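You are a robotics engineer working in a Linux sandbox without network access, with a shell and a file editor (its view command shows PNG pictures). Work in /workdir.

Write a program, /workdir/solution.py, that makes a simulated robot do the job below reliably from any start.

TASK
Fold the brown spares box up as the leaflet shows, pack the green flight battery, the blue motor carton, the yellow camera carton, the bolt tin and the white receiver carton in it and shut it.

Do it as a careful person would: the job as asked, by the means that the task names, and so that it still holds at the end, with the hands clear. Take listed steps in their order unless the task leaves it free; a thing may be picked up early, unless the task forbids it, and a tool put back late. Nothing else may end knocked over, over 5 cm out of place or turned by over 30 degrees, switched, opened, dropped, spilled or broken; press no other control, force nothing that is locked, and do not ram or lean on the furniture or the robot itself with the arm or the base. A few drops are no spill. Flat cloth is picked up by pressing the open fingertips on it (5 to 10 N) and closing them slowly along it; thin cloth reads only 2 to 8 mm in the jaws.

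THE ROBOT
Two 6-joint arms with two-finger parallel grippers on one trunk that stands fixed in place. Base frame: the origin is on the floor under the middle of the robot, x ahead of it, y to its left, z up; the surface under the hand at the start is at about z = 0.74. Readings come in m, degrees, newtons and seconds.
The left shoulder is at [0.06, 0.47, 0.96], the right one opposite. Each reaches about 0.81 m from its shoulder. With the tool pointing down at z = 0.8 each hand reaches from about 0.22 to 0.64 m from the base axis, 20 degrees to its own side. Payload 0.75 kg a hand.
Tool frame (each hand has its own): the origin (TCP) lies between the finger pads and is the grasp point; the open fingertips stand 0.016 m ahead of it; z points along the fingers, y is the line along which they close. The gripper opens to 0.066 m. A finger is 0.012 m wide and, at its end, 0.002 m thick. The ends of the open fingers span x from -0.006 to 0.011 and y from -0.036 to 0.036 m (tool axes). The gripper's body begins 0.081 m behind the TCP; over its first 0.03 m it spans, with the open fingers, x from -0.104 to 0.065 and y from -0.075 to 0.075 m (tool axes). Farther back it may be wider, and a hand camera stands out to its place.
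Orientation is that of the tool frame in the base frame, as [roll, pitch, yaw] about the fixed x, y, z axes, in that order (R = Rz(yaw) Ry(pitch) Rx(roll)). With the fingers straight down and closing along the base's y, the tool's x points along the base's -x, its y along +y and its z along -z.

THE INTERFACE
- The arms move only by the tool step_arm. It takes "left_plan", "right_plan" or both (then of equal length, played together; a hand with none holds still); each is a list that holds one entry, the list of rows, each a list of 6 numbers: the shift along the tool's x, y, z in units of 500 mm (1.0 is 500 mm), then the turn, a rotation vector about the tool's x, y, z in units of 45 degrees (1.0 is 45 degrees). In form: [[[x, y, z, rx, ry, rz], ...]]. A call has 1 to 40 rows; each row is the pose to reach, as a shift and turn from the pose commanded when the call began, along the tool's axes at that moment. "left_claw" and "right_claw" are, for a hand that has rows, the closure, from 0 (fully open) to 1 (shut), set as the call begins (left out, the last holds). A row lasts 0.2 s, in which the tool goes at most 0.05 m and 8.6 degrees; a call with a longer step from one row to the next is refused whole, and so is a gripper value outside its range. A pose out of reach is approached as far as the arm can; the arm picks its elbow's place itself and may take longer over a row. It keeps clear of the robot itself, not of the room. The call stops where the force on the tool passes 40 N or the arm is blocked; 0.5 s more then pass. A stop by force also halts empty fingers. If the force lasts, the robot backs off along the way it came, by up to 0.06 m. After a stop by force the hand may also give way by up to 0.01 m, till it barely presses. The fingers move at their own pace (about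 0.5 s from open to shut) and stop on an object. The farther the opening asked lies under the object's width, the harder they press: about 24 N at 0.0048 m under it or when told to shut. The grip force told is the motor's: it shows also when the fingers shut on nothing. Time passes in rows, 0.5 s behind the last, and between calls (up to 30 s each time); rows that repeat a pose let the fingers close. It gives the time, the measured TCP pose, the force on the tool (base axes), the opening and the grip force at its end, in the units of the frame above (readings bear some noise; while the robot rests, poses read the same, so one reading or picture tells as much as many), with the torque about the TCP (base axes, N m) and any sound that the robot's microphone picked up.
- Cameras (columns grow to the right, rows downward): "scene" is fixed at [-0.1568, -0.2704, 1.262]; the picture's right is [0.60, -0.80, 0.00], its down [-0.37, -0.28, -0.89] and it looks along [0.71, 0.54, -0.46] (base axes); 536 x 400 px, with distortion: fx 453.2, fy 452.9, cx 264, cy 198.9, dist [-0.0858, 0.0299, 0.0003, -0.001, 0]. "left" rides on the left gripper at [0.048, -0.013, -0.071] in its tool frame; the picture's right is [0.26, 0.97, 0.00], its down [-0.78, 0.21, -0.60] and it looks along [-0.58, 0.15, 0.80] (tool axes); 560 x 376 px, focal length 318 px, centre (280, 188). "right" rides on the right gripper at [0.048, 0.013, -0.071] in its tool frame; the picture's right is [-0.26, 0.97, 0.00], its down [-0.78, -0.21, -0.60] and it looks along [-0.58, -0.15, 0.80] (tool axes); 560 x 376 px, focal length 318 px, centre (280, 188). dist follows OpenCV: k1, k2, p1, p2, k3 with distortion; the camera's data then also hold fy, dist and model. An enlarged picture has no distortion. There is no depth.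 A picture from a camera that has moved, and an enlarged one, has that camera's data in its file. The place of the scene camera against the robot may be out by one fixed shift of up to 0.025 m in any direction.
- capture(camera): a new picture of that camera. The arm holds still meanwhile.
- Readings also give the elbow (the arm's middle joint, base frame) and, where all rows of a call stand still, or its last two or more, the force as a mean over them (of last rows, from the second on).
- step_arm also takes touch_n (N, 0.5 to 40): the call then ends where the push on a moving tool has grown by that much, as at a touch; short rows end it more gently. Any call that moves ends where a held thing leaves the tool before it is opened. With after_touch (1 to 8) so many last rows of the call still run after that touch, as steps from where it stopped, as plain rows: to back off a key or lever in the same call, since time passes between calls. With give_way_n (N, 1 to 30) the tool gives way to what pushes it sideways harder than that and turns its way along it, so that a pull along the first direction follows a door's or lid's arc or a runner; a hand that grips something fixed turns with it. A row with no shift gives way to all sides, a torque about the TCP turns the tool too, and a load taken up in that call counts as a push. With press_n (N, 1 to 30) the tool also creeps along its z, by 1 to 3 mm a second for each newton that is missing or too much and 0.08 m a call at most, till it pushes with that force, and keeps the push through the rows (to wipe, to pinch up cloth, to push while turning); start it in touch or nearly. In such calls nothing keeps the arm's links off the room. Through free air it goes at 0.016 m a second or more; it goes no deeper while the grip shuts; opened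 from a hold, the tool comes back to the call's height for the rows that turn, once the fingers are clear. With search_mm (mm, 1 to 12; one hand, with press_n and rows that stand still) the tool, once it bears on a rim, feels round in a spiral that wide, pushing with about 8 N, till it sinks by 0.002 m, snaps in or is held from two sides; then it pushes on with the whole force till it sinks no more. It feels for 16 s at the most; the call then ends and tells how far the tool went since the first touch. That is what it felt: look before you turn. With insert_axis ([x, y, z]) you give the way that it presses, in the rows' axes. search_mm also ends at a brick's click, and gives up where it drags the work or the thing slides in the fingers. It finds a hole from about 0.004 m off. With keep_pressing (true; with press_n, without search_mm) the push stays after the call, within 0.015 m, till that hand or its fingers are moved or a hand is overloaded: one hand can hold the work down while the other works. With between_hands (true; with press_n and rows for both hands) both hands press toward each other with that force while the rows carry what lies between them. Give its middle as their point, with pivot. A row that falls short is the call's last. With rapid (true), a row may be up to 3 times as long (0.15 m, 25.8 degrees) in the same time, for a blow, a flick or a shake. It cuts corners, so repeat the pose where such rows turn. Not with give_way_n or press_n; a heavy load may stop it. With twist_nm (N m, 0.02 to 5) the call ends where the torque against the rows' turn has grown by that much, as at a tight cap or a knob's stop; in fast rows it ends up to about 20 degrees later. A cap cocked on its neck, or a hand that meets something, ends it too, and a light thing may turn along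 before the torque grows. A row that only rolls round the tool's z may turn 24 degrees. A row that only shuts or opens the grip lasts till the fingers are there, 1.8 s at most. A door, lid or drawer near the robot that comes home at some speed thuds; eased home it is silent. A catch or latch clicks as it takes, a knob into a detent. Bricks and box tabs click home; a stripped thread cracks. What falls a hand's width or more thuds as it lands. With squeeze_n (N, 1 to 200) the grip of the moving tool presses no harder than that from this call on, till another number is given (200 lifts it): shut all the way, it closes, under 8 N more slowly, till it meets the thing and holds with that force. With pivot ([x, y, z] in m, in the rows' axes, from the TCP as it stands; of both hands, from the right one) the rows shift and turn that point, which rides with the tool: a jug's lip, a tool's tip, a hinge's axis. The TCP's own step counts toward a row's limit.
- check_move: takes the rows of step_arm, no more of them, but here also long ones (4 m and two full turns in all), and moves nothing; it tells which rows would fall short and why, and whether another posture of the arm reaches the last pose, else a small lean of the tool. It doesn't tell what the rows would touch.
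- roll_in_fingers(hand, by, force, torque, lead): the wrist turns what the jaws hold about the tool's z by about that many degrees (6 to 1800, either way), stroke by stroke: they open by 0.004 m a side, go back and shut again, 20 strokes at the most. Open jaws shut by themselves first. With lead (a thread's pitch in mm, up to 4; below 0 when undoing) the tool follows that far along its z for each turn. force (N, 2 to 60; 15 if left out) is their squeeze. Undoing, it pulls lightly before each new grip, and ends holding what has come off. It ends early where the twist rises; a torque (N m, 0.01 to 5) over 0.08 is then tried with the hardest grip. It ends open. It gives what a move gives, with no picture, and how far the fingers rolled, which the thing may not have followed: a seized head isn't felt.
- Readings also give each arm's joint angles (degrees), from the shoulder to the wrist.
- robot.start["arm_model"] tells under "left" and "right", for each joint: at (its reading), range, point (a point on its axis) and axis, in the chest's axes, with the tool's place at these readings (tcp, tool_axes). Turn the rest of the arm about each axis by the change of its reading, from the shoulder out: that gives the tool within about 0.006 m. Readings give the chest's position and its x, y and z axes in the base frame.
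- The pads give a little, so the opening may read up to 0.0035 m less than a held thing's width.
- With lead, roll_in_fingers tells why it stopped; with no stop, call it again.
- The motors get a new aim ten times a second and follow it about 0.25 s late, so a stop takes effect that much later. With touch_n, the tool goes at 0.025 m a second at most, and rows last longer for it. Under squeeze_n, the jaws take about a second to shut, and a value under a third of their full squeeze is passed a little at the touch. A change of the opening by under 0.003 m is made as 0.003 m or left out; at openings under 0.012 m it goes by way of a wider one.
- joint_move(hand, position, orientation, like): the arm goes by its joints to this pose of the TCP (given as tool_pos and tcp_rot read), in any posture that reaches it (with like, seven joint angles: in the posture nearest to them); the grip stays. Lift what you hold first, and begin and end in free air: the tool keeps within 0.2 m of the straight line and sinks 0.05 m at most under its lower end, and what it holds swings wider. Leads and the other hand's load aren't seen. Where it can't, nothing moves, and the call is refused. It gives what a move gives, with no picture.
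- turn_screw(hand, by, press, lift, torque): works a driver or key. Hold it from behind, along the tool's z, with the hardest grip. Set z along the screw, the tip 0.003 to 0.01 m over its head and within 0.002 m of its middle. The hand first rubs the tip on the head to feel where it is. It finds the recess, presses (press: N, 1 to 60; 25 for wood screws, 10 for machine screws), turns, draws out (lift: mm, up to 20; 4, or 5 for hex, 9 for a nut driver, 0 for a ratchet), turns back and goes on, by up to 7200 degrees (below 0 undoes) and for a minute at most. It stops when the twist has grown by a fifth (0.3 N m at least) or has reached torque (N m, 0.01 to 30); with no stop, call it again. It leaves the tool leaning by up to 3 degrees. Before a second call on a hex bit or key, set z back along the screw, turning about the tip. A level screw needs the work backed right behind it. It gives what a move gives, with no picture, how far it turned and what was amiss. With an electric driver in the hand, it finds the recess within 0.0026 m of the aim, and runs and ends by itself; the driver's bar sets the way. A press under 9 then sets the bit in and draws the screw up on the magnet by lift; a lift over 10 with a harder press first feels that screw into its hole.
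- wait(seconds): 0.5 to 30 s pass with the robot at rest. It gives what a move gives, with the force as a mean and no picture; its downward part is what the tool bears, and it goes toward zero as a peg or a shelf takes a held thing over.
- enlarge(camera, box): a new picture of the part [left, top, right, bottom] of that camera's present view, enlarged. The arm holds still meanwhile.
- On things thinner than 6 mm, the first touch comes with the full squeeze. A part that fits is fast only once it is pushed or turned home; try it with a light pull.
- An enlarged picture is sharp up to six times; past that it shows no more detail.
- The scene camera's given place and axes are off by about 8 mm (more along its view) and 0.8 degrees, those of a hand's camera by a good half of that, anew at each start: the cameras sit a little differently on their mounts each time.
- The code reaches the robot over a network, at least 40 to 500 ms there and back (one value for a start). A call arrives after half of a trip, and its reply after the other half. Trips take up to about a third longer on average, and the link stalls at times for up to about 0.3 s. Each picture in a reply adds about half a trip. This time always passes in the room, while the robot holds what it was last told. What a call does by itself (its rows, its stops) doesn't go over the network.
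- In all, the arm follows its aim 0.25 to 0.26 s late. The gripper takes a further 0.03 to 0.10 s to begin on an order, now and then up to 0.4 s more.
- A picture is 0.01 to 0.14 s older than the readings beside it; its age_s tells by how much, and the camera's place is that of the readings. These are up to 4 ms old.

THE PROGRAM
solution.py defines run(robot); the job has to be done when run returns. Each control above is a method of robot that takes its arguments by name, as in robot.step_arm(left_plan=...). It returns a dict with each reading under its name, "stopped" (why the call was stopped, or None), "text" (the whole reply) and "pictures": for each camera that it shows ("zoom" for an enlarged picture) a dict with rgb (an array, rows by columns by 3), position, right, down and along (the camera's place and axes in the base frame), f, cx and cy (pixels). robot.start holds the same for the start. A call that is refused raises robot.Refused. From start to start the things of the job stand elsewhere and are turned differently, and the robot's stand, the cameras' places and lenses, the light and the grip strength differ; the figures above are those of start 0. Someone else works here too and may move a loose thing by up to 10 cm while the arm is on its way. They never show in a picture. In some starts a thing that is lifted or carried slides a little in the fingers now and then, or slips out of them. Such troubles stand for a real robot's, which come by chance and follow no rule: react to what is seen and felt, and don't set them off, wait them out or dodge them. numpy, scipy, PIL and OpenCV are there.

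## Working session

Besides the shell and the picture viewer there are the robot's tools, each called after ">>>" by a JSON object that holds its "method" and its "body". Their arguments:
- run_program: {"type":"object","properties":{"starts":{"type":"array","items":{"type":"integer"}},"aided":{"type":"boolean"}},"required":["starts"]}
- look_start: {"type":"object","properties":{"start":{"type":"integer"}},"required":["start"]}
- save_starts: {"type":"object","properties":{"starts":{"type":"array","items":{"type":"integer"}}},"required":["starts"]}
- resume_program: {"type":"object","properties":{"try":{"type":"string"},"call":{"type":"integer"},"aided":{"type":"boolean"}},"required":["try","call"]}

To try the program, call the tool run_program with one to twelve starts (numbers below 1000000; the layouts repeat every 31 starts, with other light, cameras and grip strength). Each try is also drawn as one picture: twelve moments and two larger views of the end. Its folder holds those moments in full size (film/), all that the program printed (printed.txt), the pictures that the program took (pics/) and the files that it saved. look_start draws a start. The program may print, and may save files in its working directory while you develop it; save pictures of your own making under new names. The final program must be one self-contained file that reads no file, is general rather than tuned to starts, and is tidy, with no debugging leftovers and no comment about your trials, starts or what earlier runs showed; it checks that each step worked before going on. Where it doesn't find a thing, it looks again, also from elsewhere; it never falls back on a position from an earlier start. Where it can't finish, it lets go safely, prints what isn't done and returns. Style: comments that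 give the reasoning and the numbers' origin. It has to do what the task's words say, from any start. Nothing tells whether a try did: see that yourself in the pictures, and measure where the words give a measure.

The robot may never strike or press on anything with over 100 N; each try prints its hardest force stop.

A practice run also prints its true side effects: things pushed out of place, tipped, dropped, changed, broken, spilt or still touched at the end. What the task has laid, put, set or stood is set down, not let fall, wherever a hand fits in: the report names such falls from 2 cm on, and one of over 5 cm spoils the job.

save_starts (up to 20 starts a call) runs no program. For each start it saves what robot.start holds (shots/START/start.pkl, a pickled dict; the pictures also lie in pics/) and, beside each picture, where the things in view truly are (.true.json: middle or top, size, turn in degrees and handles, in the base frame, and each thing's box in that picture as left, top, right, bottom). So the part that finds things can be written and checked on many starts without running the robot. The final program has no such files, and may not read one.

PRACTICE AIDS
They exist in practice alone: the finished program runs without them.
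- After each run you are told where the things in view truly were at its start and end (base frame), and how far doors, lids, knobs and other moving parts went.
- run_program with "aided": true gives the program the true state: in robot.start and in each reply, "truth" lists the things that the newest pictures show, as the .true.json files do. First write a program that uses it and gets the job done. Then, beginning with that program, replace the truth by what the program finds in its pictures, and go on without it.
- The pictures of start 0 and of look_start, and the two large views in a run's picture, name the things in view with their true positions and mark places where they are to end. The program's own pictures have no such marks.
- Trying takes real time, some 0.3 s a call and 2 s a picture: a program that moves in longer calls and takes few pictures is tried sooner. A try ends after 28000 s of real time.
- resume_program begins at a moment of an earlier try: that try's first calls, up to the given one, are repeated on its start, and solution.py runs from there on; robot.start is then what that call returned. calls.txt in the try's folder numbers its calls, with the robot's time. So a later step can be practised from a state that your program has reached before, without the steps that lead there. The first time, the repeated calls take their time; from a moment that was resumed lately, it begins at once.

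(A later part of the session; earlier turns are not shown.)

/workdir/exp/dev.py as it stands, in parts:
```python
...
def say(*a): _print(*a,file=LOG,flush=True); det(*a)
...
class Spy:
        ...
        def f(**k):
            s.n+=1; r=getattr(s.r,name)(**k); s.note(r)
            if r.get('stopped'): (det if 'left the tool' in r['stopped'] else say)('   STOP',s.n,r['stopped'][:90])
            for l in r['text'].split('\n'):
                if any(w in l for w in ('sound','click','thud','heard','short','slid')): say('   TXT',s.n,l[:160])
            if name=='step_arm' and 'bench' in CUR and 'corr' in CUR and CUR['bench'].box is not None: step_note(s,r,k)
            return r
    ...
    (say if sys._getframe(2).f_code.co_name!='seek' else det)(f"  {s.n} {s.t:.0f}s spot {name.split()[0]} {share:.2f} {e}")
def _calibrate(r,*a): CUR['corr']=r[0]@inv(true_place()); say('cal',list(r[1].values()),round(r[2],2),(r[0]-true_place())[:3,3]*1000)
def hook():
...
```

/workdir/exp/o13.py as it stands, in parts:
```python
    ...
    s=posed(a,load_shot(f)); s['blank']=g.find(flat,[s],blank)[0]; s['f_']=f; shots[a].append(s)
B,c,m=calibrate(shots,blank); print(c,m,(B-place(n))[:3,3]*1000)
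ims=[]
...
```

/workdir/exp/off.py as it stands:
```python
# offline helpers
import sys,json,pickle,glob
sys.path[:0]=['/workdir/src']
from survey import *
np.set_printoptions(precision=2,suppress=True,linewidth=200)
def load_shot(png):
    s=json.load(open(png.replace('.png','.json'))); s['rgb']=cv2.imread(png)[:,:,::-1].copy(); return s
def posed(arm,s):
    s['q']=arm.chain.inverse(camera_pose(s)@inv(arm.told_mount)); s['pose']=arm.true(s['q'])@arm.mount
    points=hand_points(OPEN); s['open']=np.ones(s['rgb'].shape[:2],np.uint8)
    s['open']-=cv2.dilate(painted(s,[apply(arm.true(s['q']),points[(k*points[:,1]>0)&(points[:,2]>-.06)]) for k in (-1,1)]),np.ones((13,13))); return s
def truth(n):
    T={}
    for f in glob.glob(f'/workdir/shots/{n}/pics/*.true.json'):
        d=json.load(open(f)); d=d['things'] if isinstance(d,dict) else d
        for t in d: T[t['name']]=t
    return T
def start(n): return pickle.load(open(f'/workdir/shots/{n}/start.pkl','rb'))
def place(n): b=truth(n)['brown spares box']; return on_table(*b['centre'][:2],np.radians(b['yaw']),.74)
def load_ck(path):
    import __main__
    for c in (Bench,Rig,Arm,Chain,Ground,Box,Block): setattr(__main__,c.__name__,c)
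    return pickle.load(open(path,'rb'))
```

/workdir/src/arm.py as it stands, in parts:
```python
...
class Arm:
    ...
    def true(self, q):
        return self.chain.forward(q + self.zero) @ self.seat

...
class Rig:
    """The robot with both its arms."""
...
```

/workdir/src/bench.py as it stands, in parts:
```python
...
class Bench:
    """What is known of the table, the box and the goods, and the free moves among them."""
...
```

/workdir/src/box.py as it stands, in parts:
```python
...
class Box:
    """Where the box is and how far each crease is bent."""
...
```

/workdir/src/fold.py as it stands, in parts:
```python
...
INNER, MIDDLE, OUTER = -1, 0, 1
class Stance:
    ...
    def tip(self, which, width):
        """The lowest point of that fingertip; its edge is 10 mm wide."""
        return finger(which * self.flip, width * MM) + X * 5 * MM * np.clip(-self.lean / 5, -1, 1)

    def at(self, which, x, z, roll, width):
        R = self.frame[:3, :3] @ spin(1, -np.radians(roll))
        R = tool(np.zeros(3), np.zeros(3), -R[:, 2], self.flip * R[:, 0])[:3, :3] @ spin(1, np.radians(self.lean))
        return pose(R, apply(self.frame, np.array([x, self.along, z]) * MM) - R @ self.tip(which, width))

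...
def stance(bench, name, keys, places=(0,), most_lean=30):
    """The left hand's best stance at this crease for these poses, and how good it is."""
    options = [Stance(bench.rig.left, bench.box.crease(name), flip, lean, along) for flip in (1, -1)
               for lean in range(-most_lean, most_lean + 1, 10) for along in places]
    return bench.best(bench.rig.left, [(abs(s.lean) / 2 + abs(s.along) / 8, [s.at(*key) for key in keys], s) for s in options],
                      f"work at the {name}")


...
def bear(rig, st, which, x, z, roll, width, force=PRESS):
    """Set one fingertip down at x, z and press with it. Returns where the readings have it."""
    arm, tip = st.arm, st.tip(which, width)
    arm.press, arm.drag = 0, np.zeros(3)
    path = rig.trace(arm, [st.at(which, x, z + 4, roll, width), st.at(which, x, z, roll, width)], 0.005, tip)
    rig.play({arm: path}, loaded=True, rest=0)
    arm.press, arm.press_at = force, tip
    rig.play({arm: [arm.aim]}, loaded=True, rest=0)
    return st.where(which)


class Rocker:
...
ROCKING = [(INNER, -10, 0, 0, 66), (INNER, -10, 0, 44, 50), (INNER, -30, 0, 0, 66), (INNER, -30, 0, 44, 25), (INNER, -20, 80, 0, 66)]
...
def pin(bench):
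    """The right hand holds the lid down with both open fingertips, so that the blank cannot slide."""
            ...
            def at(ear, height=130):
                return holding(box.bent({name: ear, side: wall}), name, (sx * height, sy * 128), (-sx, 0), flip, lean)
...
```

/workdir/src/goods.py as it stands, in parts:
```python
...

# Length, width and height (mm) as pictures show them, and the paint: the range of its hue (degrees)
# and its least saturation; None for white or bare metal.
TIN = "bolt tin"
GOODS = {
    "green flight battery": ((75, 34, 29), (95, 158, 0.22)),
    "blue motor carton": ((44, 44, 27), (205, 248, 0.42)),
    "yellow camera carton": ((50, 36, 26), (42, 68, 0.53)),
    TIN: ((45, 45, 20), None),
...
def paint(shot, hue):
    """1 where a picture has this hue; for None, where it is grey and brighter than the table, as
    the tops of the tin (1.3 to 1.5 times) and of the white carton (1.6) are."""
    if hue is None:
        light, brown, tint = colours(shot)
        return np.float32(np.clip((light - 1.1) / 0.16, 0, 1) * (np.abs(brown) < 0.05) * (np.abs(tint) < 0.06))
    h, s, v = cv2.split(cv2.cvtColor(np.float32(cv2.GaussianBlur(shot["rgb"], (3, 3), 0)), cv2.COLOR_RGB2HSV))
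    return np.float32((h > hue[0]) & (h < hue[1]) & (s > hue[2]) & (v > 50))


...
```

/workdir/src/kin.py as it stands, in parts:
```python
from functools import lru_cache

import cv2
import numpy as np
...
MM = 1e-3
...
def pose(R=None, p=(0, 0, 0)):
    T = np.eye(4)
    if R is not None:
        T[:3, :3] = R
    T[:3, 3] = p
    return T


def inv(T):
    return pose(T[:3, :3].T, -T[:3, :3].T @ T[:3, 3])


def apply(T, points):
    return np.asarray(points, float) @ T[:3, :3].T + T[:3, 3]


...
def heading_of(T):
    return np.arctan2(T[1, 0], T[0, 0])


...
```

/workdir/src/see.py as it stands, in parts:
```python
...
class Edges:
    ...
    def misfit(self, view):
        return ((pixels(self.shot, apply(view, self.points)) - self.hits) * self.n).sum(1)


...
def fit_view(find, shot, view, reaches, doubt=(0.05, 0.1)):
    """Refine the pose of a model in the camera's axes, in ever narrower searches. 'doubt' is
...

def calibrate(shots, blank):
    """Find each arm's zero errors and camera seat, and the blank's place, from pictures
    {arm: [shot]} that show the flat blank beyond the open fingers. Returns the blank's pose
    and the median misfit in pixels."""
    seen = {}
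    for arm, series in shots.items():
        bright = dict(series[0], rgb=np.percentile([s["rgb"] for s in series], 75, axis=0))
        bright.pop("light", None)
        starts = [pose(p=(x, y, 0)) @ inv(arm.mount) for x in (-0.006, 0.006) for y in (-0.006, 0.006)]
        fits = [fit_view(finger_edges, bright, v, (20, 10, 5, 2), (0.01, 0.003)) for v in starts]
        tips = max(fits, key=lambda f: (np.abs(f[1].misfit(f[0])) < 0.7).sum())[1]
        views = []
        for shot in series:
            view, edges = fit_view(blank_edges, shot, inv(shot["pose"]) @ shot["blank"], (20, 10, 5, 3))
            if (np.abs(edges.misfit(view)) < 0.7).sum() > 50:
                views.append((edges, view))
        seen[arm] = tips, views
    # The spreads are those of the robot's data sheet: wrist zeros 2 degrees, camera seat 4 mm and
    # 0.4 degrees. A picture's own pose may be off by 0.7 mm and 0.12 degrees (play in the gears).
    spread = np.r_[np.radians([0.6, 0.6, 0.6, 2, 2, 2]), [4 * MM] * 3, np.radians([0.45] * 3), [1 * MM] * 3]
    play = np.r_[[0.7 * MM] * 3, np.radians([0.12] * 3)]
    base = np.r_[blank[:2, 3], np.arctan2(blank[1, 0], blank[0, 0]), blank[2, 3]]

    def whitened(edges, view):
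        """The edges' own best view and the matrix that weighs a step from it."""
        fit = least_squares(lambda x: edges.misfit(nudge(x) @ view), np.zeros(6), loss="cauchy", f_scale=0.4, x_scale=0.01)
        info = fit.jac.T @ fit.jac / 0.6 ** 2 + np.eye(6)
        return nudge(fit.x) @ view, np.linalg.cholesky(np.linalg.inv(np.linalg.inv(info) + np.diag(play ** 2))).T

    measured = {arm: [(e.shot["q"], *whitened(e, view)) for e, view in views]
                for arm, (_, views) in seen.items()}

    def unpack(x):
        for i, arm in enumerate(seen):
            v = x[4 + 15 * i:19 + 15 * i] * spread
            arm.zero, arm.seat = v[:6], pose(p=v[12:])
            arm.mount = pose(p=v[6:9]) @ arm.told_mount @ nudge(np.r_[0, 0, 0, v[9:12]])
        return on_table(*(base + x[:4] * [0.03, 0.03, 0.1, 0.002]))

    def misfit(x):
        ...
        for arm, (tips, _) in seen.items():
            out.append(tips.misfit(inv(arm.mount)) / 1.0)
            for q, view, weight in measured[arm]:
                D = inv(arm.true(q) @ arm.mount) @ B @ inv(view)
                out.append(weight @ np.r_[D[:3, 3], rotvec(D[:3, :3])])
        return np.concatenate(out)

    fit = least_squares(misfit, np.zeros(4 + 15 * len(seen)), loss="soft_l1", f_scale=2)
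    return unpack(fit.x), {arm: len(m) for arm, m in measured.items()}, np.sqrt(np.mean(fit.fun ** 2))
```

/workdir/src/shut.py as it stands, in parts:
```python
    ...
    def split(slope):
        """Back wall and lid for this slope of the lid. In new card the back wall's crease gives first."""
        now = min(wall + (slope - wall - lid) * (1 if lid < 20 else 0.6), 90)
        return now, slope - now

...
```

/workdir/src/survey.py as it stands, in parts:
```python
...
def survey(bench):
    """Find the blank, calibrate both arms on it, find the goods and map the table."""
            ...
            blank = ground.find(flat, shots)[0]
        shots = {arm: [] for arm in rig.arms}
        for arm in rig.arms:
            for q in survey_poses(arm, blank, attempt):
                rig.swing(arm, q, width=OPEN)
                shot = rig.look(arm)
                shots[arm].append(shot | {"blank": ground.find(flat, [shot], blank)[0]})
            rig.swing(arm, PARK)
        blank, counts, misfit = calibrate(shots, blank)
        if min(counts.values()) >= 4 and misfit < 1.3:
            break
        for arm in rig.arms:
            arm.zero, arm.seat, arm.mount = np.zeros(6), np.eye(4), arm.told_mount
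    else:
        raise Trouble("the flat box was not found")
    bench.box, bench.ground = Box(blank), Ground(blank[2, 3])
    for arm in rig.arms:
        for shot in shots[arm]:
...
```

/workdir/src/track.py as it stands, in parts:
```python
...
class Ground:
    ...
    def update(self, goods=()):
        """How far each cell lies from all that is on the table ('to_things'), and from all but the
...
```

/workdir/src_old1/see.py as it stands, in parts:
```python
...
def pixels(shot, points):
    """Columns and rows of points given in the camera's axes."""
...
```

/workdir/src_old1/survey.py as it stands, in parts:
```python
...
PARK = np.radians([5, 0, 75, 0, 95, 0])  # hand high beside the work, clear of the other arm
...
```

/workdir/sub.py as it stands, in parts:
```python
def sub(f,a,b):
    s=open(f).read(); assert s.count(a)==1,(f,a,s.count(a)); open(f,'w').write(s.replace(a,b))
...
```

```bash
cd /workdir && W=190 ./lg 090 9 | sed -n '8,22p'; grep -m3 -i "body" runs/090_start9/detail.txt | cut -c1-400; W=170 ./dt 090 9 | awk '$1>=50 && $1<=70' | head -14; cat > exp/o15.py <<'EOF'
from off import *
from main import *
for n in range(31):
    class R: start=start(n)
    b=Bench(Rig(R)); b.box=Box(place(n)); b.ground.votes[...]=9,9,0; b.ground.update()
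    out=f'{n:2d} {b.box.place[0,3]*1000:.0f},{b.box.place[1,3]*1000:.0f},{np.degrees(heading_of(b.box.place))%360:.0f}'
    for name in ('right side','left side'):
        try:
            st,sc=stance(b,name,ROCKING,(0,25,-25)); T=st.at(INNER,-8,0,0,66); tip=apply(T,st.tip(OUTER,66)); pin=apply(T,st.tip(INNER,66))
            out+=f' | {name[0]} {sc:5.0f} f{st.flip:2d} l{st.lean:3d} a{st.along:3d} tip {tip[0]*1000:.0f} pin {pin[0]*1000:.0f}'
        except Trouble: out+=f' | {name[0]} none'
    print(out)
EOF
cd exp; python3 o15.py
```

```text
 45 102s spot green 0.77 e [ 1.6 -1.6 0. ] -2 @[ 493. -104. 760.]
 45 102s spot green 0.67 e [-0.4 9.4 0. ] 1 @[ 493. -104. 760.]
 47 106s spot bolt 0.92 e [ 0.5 -1.6 0. ] 7 @[ 550. -157. 756.]
 49 109s spot white 0.96 e [1.5 0.3 0. ] 1 @[601. -99. 756.]

CK 1 50 114s
 best work at the left side -3 1 20 0
 54 119s fit 0.93 e 1,1,-0.1 @380,356,178
 TXT 63 left hand out of reach, approached as far as the arm can: row 3 (row 3: the arm would meet the robot's body; short by 0.011 m and 1.0 degrees)
 PRINT fold the right side up: a pose was out of reach
 WITHDRAW left Stopped('a pose was out of reach')
 70 143s fit 0.96 e 0,0,-0.1 @380,357,178 RS -1/0
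 TXT 79 left hand out of reach, approached as far as the arm can: row 3 (row 3: the arm would meet the robot's body; short by 0.01 m and 1.0 degrees)
 PRINT fold the right side up: a pose was out of reach
 WITHDRAW left Stopped('a pose was out of reach')
   TXT 63 left hand out of reach, approached as far as the arm can: row 3 (row 3: the arm would meet the robot's body; short by 0.011 m and 1.0 degrees)
   TXT 79 left hand out of reach, approached as far as the arm can: row 3 (row 3: the arm would meet the robot's body; short by 0.01 m and 1.0 degrees)
   TXT 95 left hand out of reach, approached as far as the arm can: row 3 (row 3: the arm would meet the robot's body; short by 0.011 m and 1.0 degrees)
 54 119s fit 0.93 e 1,1,-0.1 @380,356,178
 55 123s l swing<travel [88.7 -0.5 41.8] [154.7 -0.5 41.5] w=66.0 g=0 F=[-0. 1. 4.] | @375,359,1,179
 56 124s l __init__ [90.1 0.2 9.2] [156.1 -0. 9.1] w=66.0 g=0 F=[-1. 0. 6.] | @375,359,1,179
 57 126s l bear<__init__ [62. 0.7 6.8] [127.9 0.5 2.4] w=66.0 g=0 F=[7. -2. 13.] | @375,359,2,179
 58 127s l bear<__init__ [61.1 0.3 6.4] [126.9 0.3 1.9] w=66.0 g=1 F=[5. -1. 25.] | RS=-3 @374,359,5,179
 59 128s l go [61.9 -0.3 8.6] [127.9 -0.5 8.6] w=66.0 g=0 F=[4. -1. -3.] | @375,359,2,179
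 60 129s l go [88.1 0. 9.] [154.1 0.1 9.2] w=66.0 g=0 F=[-7. 3. -7.] | @375,359,2,179
 61 130s l bear<__init__ [87.7 0.7 2.6] [153.5 0.7 5.] w=65.8 g=0 F=[6. -2. 9.] | @375,359,1,179
 62 131s l bear<__init__ [87.5 -0.3 2.4] [152.5 -0.2 4.7] w=65.0 g=0 F=[5. -2. 20.] | @375,358,1,179
 63 132s l bear<__init__ [87.9 0.6 4.4] [153.8 0.4 2.] w=66.0 g=0 F=[-10. 2. -8.] | @375,359,1,179
 64 133s l withdraw [86.7 2.4 10.] [152.6 2.1 7.2] w=66.0 g=0 F=[-4. 4. -10.] | @375,359,1,179
 65 136s l withdraw [89.2 1.9 98.3] [155.2 1.6 95.5] w=66.0 g=0 F=[-3. 1. -8.] | @375,359,1,179
 70 143s fit 0.96 e 0,0,-0.1 @380,357,178 RS -1/0
 0 466,405,174 | r     7 f 1 l  0 a  0 tip 312 pin 378 | l   -11 f 1 l 20 a  0 tip 620 pin 554
 1 386,277,167 | r     7 f-1 l  0 a  0 tip 235 pin 300 | l    -1 f 1 l 10 a-25 tip 531 pin 467
 2 437,284,181 | r     7 f 1 l  0 a  0 tip 283 pin 349 | l    -4 f 1 l 10 a  0 tip 591 pin 525
 3 490,248,178 | r    -4 f 1 l  0 a  0 tip 336 pin 402 | l   -22 f 1 l  0 a-25 tip 644 pin 578
 4 433,398,187 | r     7 f-1 l  0 a  0 tip 280 pin 345 | l    -1 f 1 l 10 a-25 tip 589 pin 524
 5 486,330,165 | r     1 f 1 l  0 a  0 tip 337 pin 401 | l   -18 f-1 l 20 a  0 tip 635 pin 571
 6 454,377,167 | r     8 f 1 l  0 a  0 tip 303 pin 368 | l    -9 f-1 l 20 a  0 tip 605 pin 540
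 7 414,150,338 | r   -22 f 1 l 10 a 25 tip 567 pin 505 | l    -4 f 1 l  0 a  0 tip 271 pin 332
 8 432,313,189 | r     9 f 1 l  0 a  0 tip 279 pin 345 | l    -0 f 1 l 10 a  0 tip 585 pin 519
 9 375,359,179 | r     4 f 1 l-10 a  0 tip 221 pin 287 | l    -3 f 1 l 20 a  0 tip 529 pin 463
10 480,262,171 | r    -2 f 1 l  0 a  0 tip 327 pin 393 | l   -18 f 1 l 10 a  0 tip 633 pin 567
11 441,308,162 | r     6 f 1 l  0 a  0 tip 294 pin 357 | l   -12 f 1 l 20 a  0 tip 588 pin 525
12 445,226,173 | r     1 f 1 l  0 a  0 tip 292 pin 357 | l   -13 f 1 l 10 a  0 tip 598 pin 533
13 512,321,156 | r    -4 f-1 l  0 a  0 tip 371 pin 431 | l none
14 411,402,149 | r     5 f 1 l  0 a  0 tip 279 pin 335 | l     0 f-1 l 10 a 25 tip 556 pin 500
15 498,290,169 | r    -3 f 1 l  0 a  0 tip 346 pin 411 | l   -20 f 1 l 10 a  0 tip 650 pin 585
16 523,231,178 | r   -15 f 1 l  0 a-25 tip 369 pin 435 | l none
17 461,203,182 | r    -3 f 1 l  0 a  0 tip 307 pin 373 | l    -7 f 1 l  0 a 25 tip 615 pin 549
18 388,255,165 | r     8 f-1 l  0 a  0 tip 239 pin 303 | l    -3 f 1 l 10 a-25 tip 531 pin 467
19 429,194,171 | r     0 f 1 l  0 a  0 tip 276 pin 342 | l   -10 f 1 l  0 a-25 tip 578 pin 512
20 528,352,155 | r    -5 f-1 l  0 a  0 tip 388 pin 448 | l none
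21 393,296,200 | r    10 f-1 l  0 a  0 tip 248 pin 310 | l    10 f 1 l  0 a  0 tip 538 pin 476
22 469,218,185 | r    -2 f 1 l  0 a  0 tip 315 pin 381 | l    -6 f 1 l  0 a 25 tip 621 pin 555
23 455,273,164 | r     2 f 1 l  0 a  0 tip 306 pin 370 | l   -14 f 1 l 10 a-25 tip 597 pin 533
24 415,201,169 | r     3 f 1 l  0 a  0 tip 263 pin 328 | l   -10 f 1 l 10 a  0 tip 567 pin 502
25 410,256,177 | r     8 f 1 l  0 a  0 tip 256 pin 322 | l    -2 f 1 l 10 a  0 tip 564 pin 498
26 469,143,178 | r   -12 f 1 l  0 a-25 tip 315 pin 381 | l none
27 432,426,163 | r     6 f 1 l  0 a  0 tip 284 pin 347 | l    -5 f-1 l 20 a  0 tip 580 pin 517
28 400,272,179 | r    10 f-1 l  0 a  0 tip 246 pin 312 | l     2 f 1 l 10 a  0 tip 554 pin 488
29 513,369,174 | r    -2 f 1 l  0 a  0 tip 359 pin 425 | l   -25 f-1 l 20 a 25 tip 669 pin 604
30 440,283,178 | r     6 f 1 l  0 a  0 tip 286 pin 352 | l    -5 f 1 l 10 a  0 tip 594 pin 528
```

```bash
cd /workdir
cat > exp/o16.py <<'EOF'
import glob,re,numpy as np
for d in sorted(glob.glob('/workdir/runs/090*')+glob.glob('/workdir/runs/088*')+glob.glob('/workdir/runs/073*')):
    last=None; pos={}; out=[]
    for l in open(d+'/detail.txt'):
        m=re.search(r'^\s+(\d+) \d+s ([lr]) (\S+) tips.*@(-?\d+),(-?\d+),(-?\d+),(-?\d+)',l)
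        if m:
            p=np.array(m.groups()[3:5],float)
            if last is not None and np.linalg.norm(p-last)>15 and 'carry_by' not in l: out.append(f'box {m[1]} {m[3][:18]} {p-last}')
            last=p
        m=re.search(r'^\s+(\d+) \d+s spot (\w+) .*@\[(.*)\]',l)
        if m:
            p=np.array(m[3].split(),float)
            if m[2] in pos and np.linalg.norm(p-pos[m[2]])>8: out.append(f'{m[2]} {m[1]} {p-pos[m[2]]}')
            pos[m[2]]=p
        m=re.search(r'carried (\w+)',l)
        if m: pos.pop({'motor':'blue','camera':'yellow','flight':'green','tin':'bolt','receiver':'white'}[m[1]],None)
    print(d[-11:],out[:8])
EOF
python3 exp/o16.py; grep -h -E "PRINT|STOP" runs/090_start{1,5,28,16}/log.txt runs/088_start{7,26}/log.txt | cut -c1-120
```

```text
/073_start1 ['box 121 move<withdraw [ 30. -11.]']
073_start20 ['box 119 move<go [ 23. -11.]', 'box 120 move<go [-26.  12.]', 'box 152 to<peel [-19.  -1.]', 'box 175 to<peel [-17.  -2.]']
073_start24 ['box 357 play<swing [  7. -14.]']
073_start26 ['box 119 move<go [24. -8.]', 'box 120 move<go [-19.   8.]', 'box 223 to<bend [-15.  -2.]', 'box 322 move<withdraw [-19.   0.]']
088_start20 ['box 85 move<leave [15. -6.]']
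088_start26 []
/088_start7 []
/090_start0 []
/090_start1 []
090_start12 []
090_start16 ['box 867 move<go [ 1. 18.]', 'box 871 swing<travel [11. 11.]']
090_start20 ['box 137 move<go [-16.   7.]', 'box 151 move<go [13. -8.]', 'box 154 move<go [-14.   9.]', 'box 155 move<go [-18.   8.]', 'box 169 move<go [15. -8.]', 'box 172 move<go [-16.  10.]', 'box 173 move<go [-19.   8.]', 'box 610 move<withdraw [11. 13.]']
090_start22 []
090_start28 ['blue 884 [-73. -23.   0.]', 'box 929 move<go [ 1. 20.]']
/090_start3 []
/090_start5 []
/090_start9 []
   STOP 170 stopped in row 7 (left hand): the force on the tool passed its limit at 40 N (the readings
  PRINT fold the left side up: stopped in row 7 (left hand): the force on the tool passed its limit at 40 N (the readi
  PRINT pack the blue motor carton: it is no longer where it was
  PRINT shut the lid: the lid has caught on something
```

```bash
cd /workdir && cat sub.py && cat > /tmp/e1.py <<'EOF'
from sub import *
sub('src/kin.py','from functools import lru_cache\n','from functools import lru_cache\nfrom itertools import product\n')
sub('src/see.py','''        starts = [pose(p=(x, y, 0)) @ inv(arm.mount) for x in (-0.006, 0.006) for y in (-0.006, 0.006)]
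        fits = [fit_view(finger_edges, bright, v, (20, 10, 5, 2), (0.01, 0.003)) for v in starts]
        tips = max(fits, key=lambda f: (np.abs(f[1].misfit(f[0])) < 0.7).sum())[1]
        views = []
        for shot in series:
            view, edges = fit_view(blank_edges, shot, inv(shot["pose"]) @ shot["blank"], (20, 10, 5, 3))
            if (np.abs(edges.misfit(view)) < 0.7).sum() > 50:
                views.append((edges, view))
        seen[arm] = tips, views
''','''        # A finger has several edges side by side, so the fit begins from all round the camera's given seat.
        fits = [fit_view(finger_edges, bright, pose(p=p) @ inv(arm.mount), (20, 10, 5, 2), (0.01, 0.003))
                for p in product((-0.009, 0, 0.009), repeat=3)]
        tips = max(fits, key=borne_out)
        fits = [fit_view(blank_edges, shot, inv(shot["pose"]) @ shot["blank"], (20, 10, 5, 3)) for shot in series]
        seen[arm] = tips[1], [fit for fit in fits if borne_out(fit) > 50]
        if borne_out(tips) < 40 or len(seen[arm][1]) < 4:  # the fingertips have 48 points
            return blank, np.inf
''')
sub('src/see.py','''def calibrate(shots, blank):''','''def borne_out(fit):
    """How many of a fit's edge points lie where the picture shows them."""
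    view, edges = fit
    return (np.abs(edges.misfit(view)) < 0.7).sum()


def calibrate(shots, blank):''')
sub('src/see.py','and the median misfit in pixels."""','and the misfit, which is about 0.6 if all agrees."""')
sub('src/see.py','for e, view in views]','for view, e in views]')
sub('src/see.py','return unpack(fit.x), {arm: len(m) for arm, m in measured.items()}, np.sqrt(np.mean(fit.fun ** 2))','return unpack(fit.x), np.sqrt(np.mean(fit.fun ** 2))')
sub('src/see.py','camera seat 4 mm and','camera seat 5 mm and')
sub('src/see.py','[4 * MM] * 3','[5 * MM] * 3')
sub('src/survey.py','''        blank, counts, misfit = calibrate(shots, blank)
        if min(counts.values()) >= 4 and misfit < 1.3:''','''        blank, misfit = calibrate(shots, blank)
        if misfit < 0.85 + 0.2 * attempt:''')
sub('exp/dev.py',"say('cal',list(r[1].values()),round(r[2],2),","say('cal',round(r[1],2),")
sub('exp/o13.py','B,c,m=calibrate(shots,blank); print(c,m,','B,m=calibrate(shots,blank); print(m,')
# paint
sub('src/goods.py','''# Length, width and height (mm) as pictures show them, and the paint: the range of its hue (degrees)
# and its least saturation; None for white or bare metal.''','''# Length, width and height (mm) as pictures show them, and the paint: the range of its hue (degrees)
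# and its least saturation at both ends of that; None for white or bare metal. Glare turns the
# yellow pale and greenish, while card and wood stay below hue 45.''')
sub('src/goods.py','(95, 158, 0.22)','(95, 158, 0.22, 0.22)')
sub('src/goods.py','(205, 248, 0.42)','(205, 248, 0.42, 0.42)')
sub('src/goods.py','(42, 68, 0.53)','(42, 68, 0.53, 0.2)')
sub('src/goods.py','(s > hue[2])','(s > np.interp(h, hue[:2], hue[2:]))')
# bear
sub('src/fold.py','[st.at(which, x, z + 4, roll, width), st.at(which, x, z, roll, width)], 0.005, tip)','[st.at(which, x, z + rise, roll, width) for rise in (7, 0)], 0.005, tip)')
EOF
PYTHONPATH=. python3 /tmp/e1.py && cd exp && python3 o13.py 090 12 | cut -c1-150 | grep -v "^ *-0\|tips"; python3 - <<'EOF'
from off import *
class R: start=start(0)
rig=Rig(R); print(rig.right.true(PARK)[:3,3])
EOF
```

```text
def sub(f,a,b):
    s=open(f).read(); assert s.count(a)==1,(f,a,s.count(a)); open(f,'w').write(s.replace(a,b))
def cut(f,a,b,new):
    s=open(f).read(); i=s.index(a); j=s.index(b,i) if b else len(s); open(f,'w').write(s[:i]+new+s[j:])
0.7294735567616462 [-3.86  7.71 -0.65]
left [ 0.29  0.62 -0.07 -3.52  2.06 -1.86] [ 8.13 -1.76 -5.65] [-0.31  1.32 -1.1 ]
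/006_left.png 201 211 D [3.01 0.88 1.65] [ 0.18 -0.66 -0.09] px 1.46
/009_left.png 239 244 D [ 0.26  3.07 -1.04] [-0.07  0.05  0.17] px 1.53
/011_left.png 151 154 D [-0.7   0.87  1.51] [ 0.18 -0.04  0.06] px 0.46
/014_left.png 112 116 D [-0.32 -0.57 -0.57] [-0.07  0.21 -0.01] px 0.65
/016_left.png 128 130 D [-0.84 -2.15 -1.79] [-0.33  0.17 -0.22] px 0.5
/019_left.png 109 118 D [-0.33 -0.97  0.32] [-0.38 -0.04 -0.12] px 1.16
/022_left.png 152 160 D [ 0.43 -0.54 -0.36] [0.18 0.13 0.01] px 1.64
  0.2 -0.   0.  -0.  -0.1 -0.1  0.1 -0.  -0.1]
right [ 0.58  0.05  0.07 -0.25 -0.39  2.21] [ 6.54 -2.01 -6.2 ] [-1.16 -0.01  1.89]
027_right.png 167 175 D [ 0.08 -0.63  0.45] [-0.07 -0.05  0.14] px 0.12
029_right.png 214 225 D [ 0.35 -0.2   0.41] [-0.11 -0.04  0.08] px 0.34
032_right.png 150 152 D [-0.22 -0.16 -0.65] [ 0.06  0.03 -0.01] px 0.41
034_right.png 205 212 D [0.52 0.5  0.96] [ 0.1  -0.02 -0.12] px 0.2
037_right.png 169 171 D [-1.56  0.36 -0.65] [-0.    0.11  0.03] px 0.3
039_right.png 171 179 D [ 0.24 -0.26  0.08] [-0.06  0.08 -0.11] px 0.27
042_right.png 217 224 D [0.16 0.03 0.56] [ 0.03 -0.05  0.02] px 0.17
[ 0.44 -0.44  1.14]
```

```bash
cd /workdir; ls; cat parts.txt; wc -l src/*.py
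```

```text
an1.py
an2.py
an3.py
an4.py
b
build.py
cal1.pkl
dt
dt2
exp
l
lg
m0.png
m1.png
parts.txt
pics
runs
sheet.py
shots
solution.py
src
src_old1
src_old2
start0
sub.py
tools_rect.py
src/kin.py src/lens.py src/arm.py src/see.py src/box.py src/track.py src/goods.py src/bench.py src/survey.py src/fold.py src/pack.py src/shut.py src/main.py
   278 src/arm.py
   201 src/bench.py
    56 src/blank.py
    74 src/box.py
   498 src/fold.py
    95 src/goods.py
   135 src/kin.py
    34 src/lens.py
    65 src/main.py
   154 src/pack.py
   169 src/see.py
    95 src/shut.py
    64 src/survey.py
   154 src/track.py
  2072 total
```

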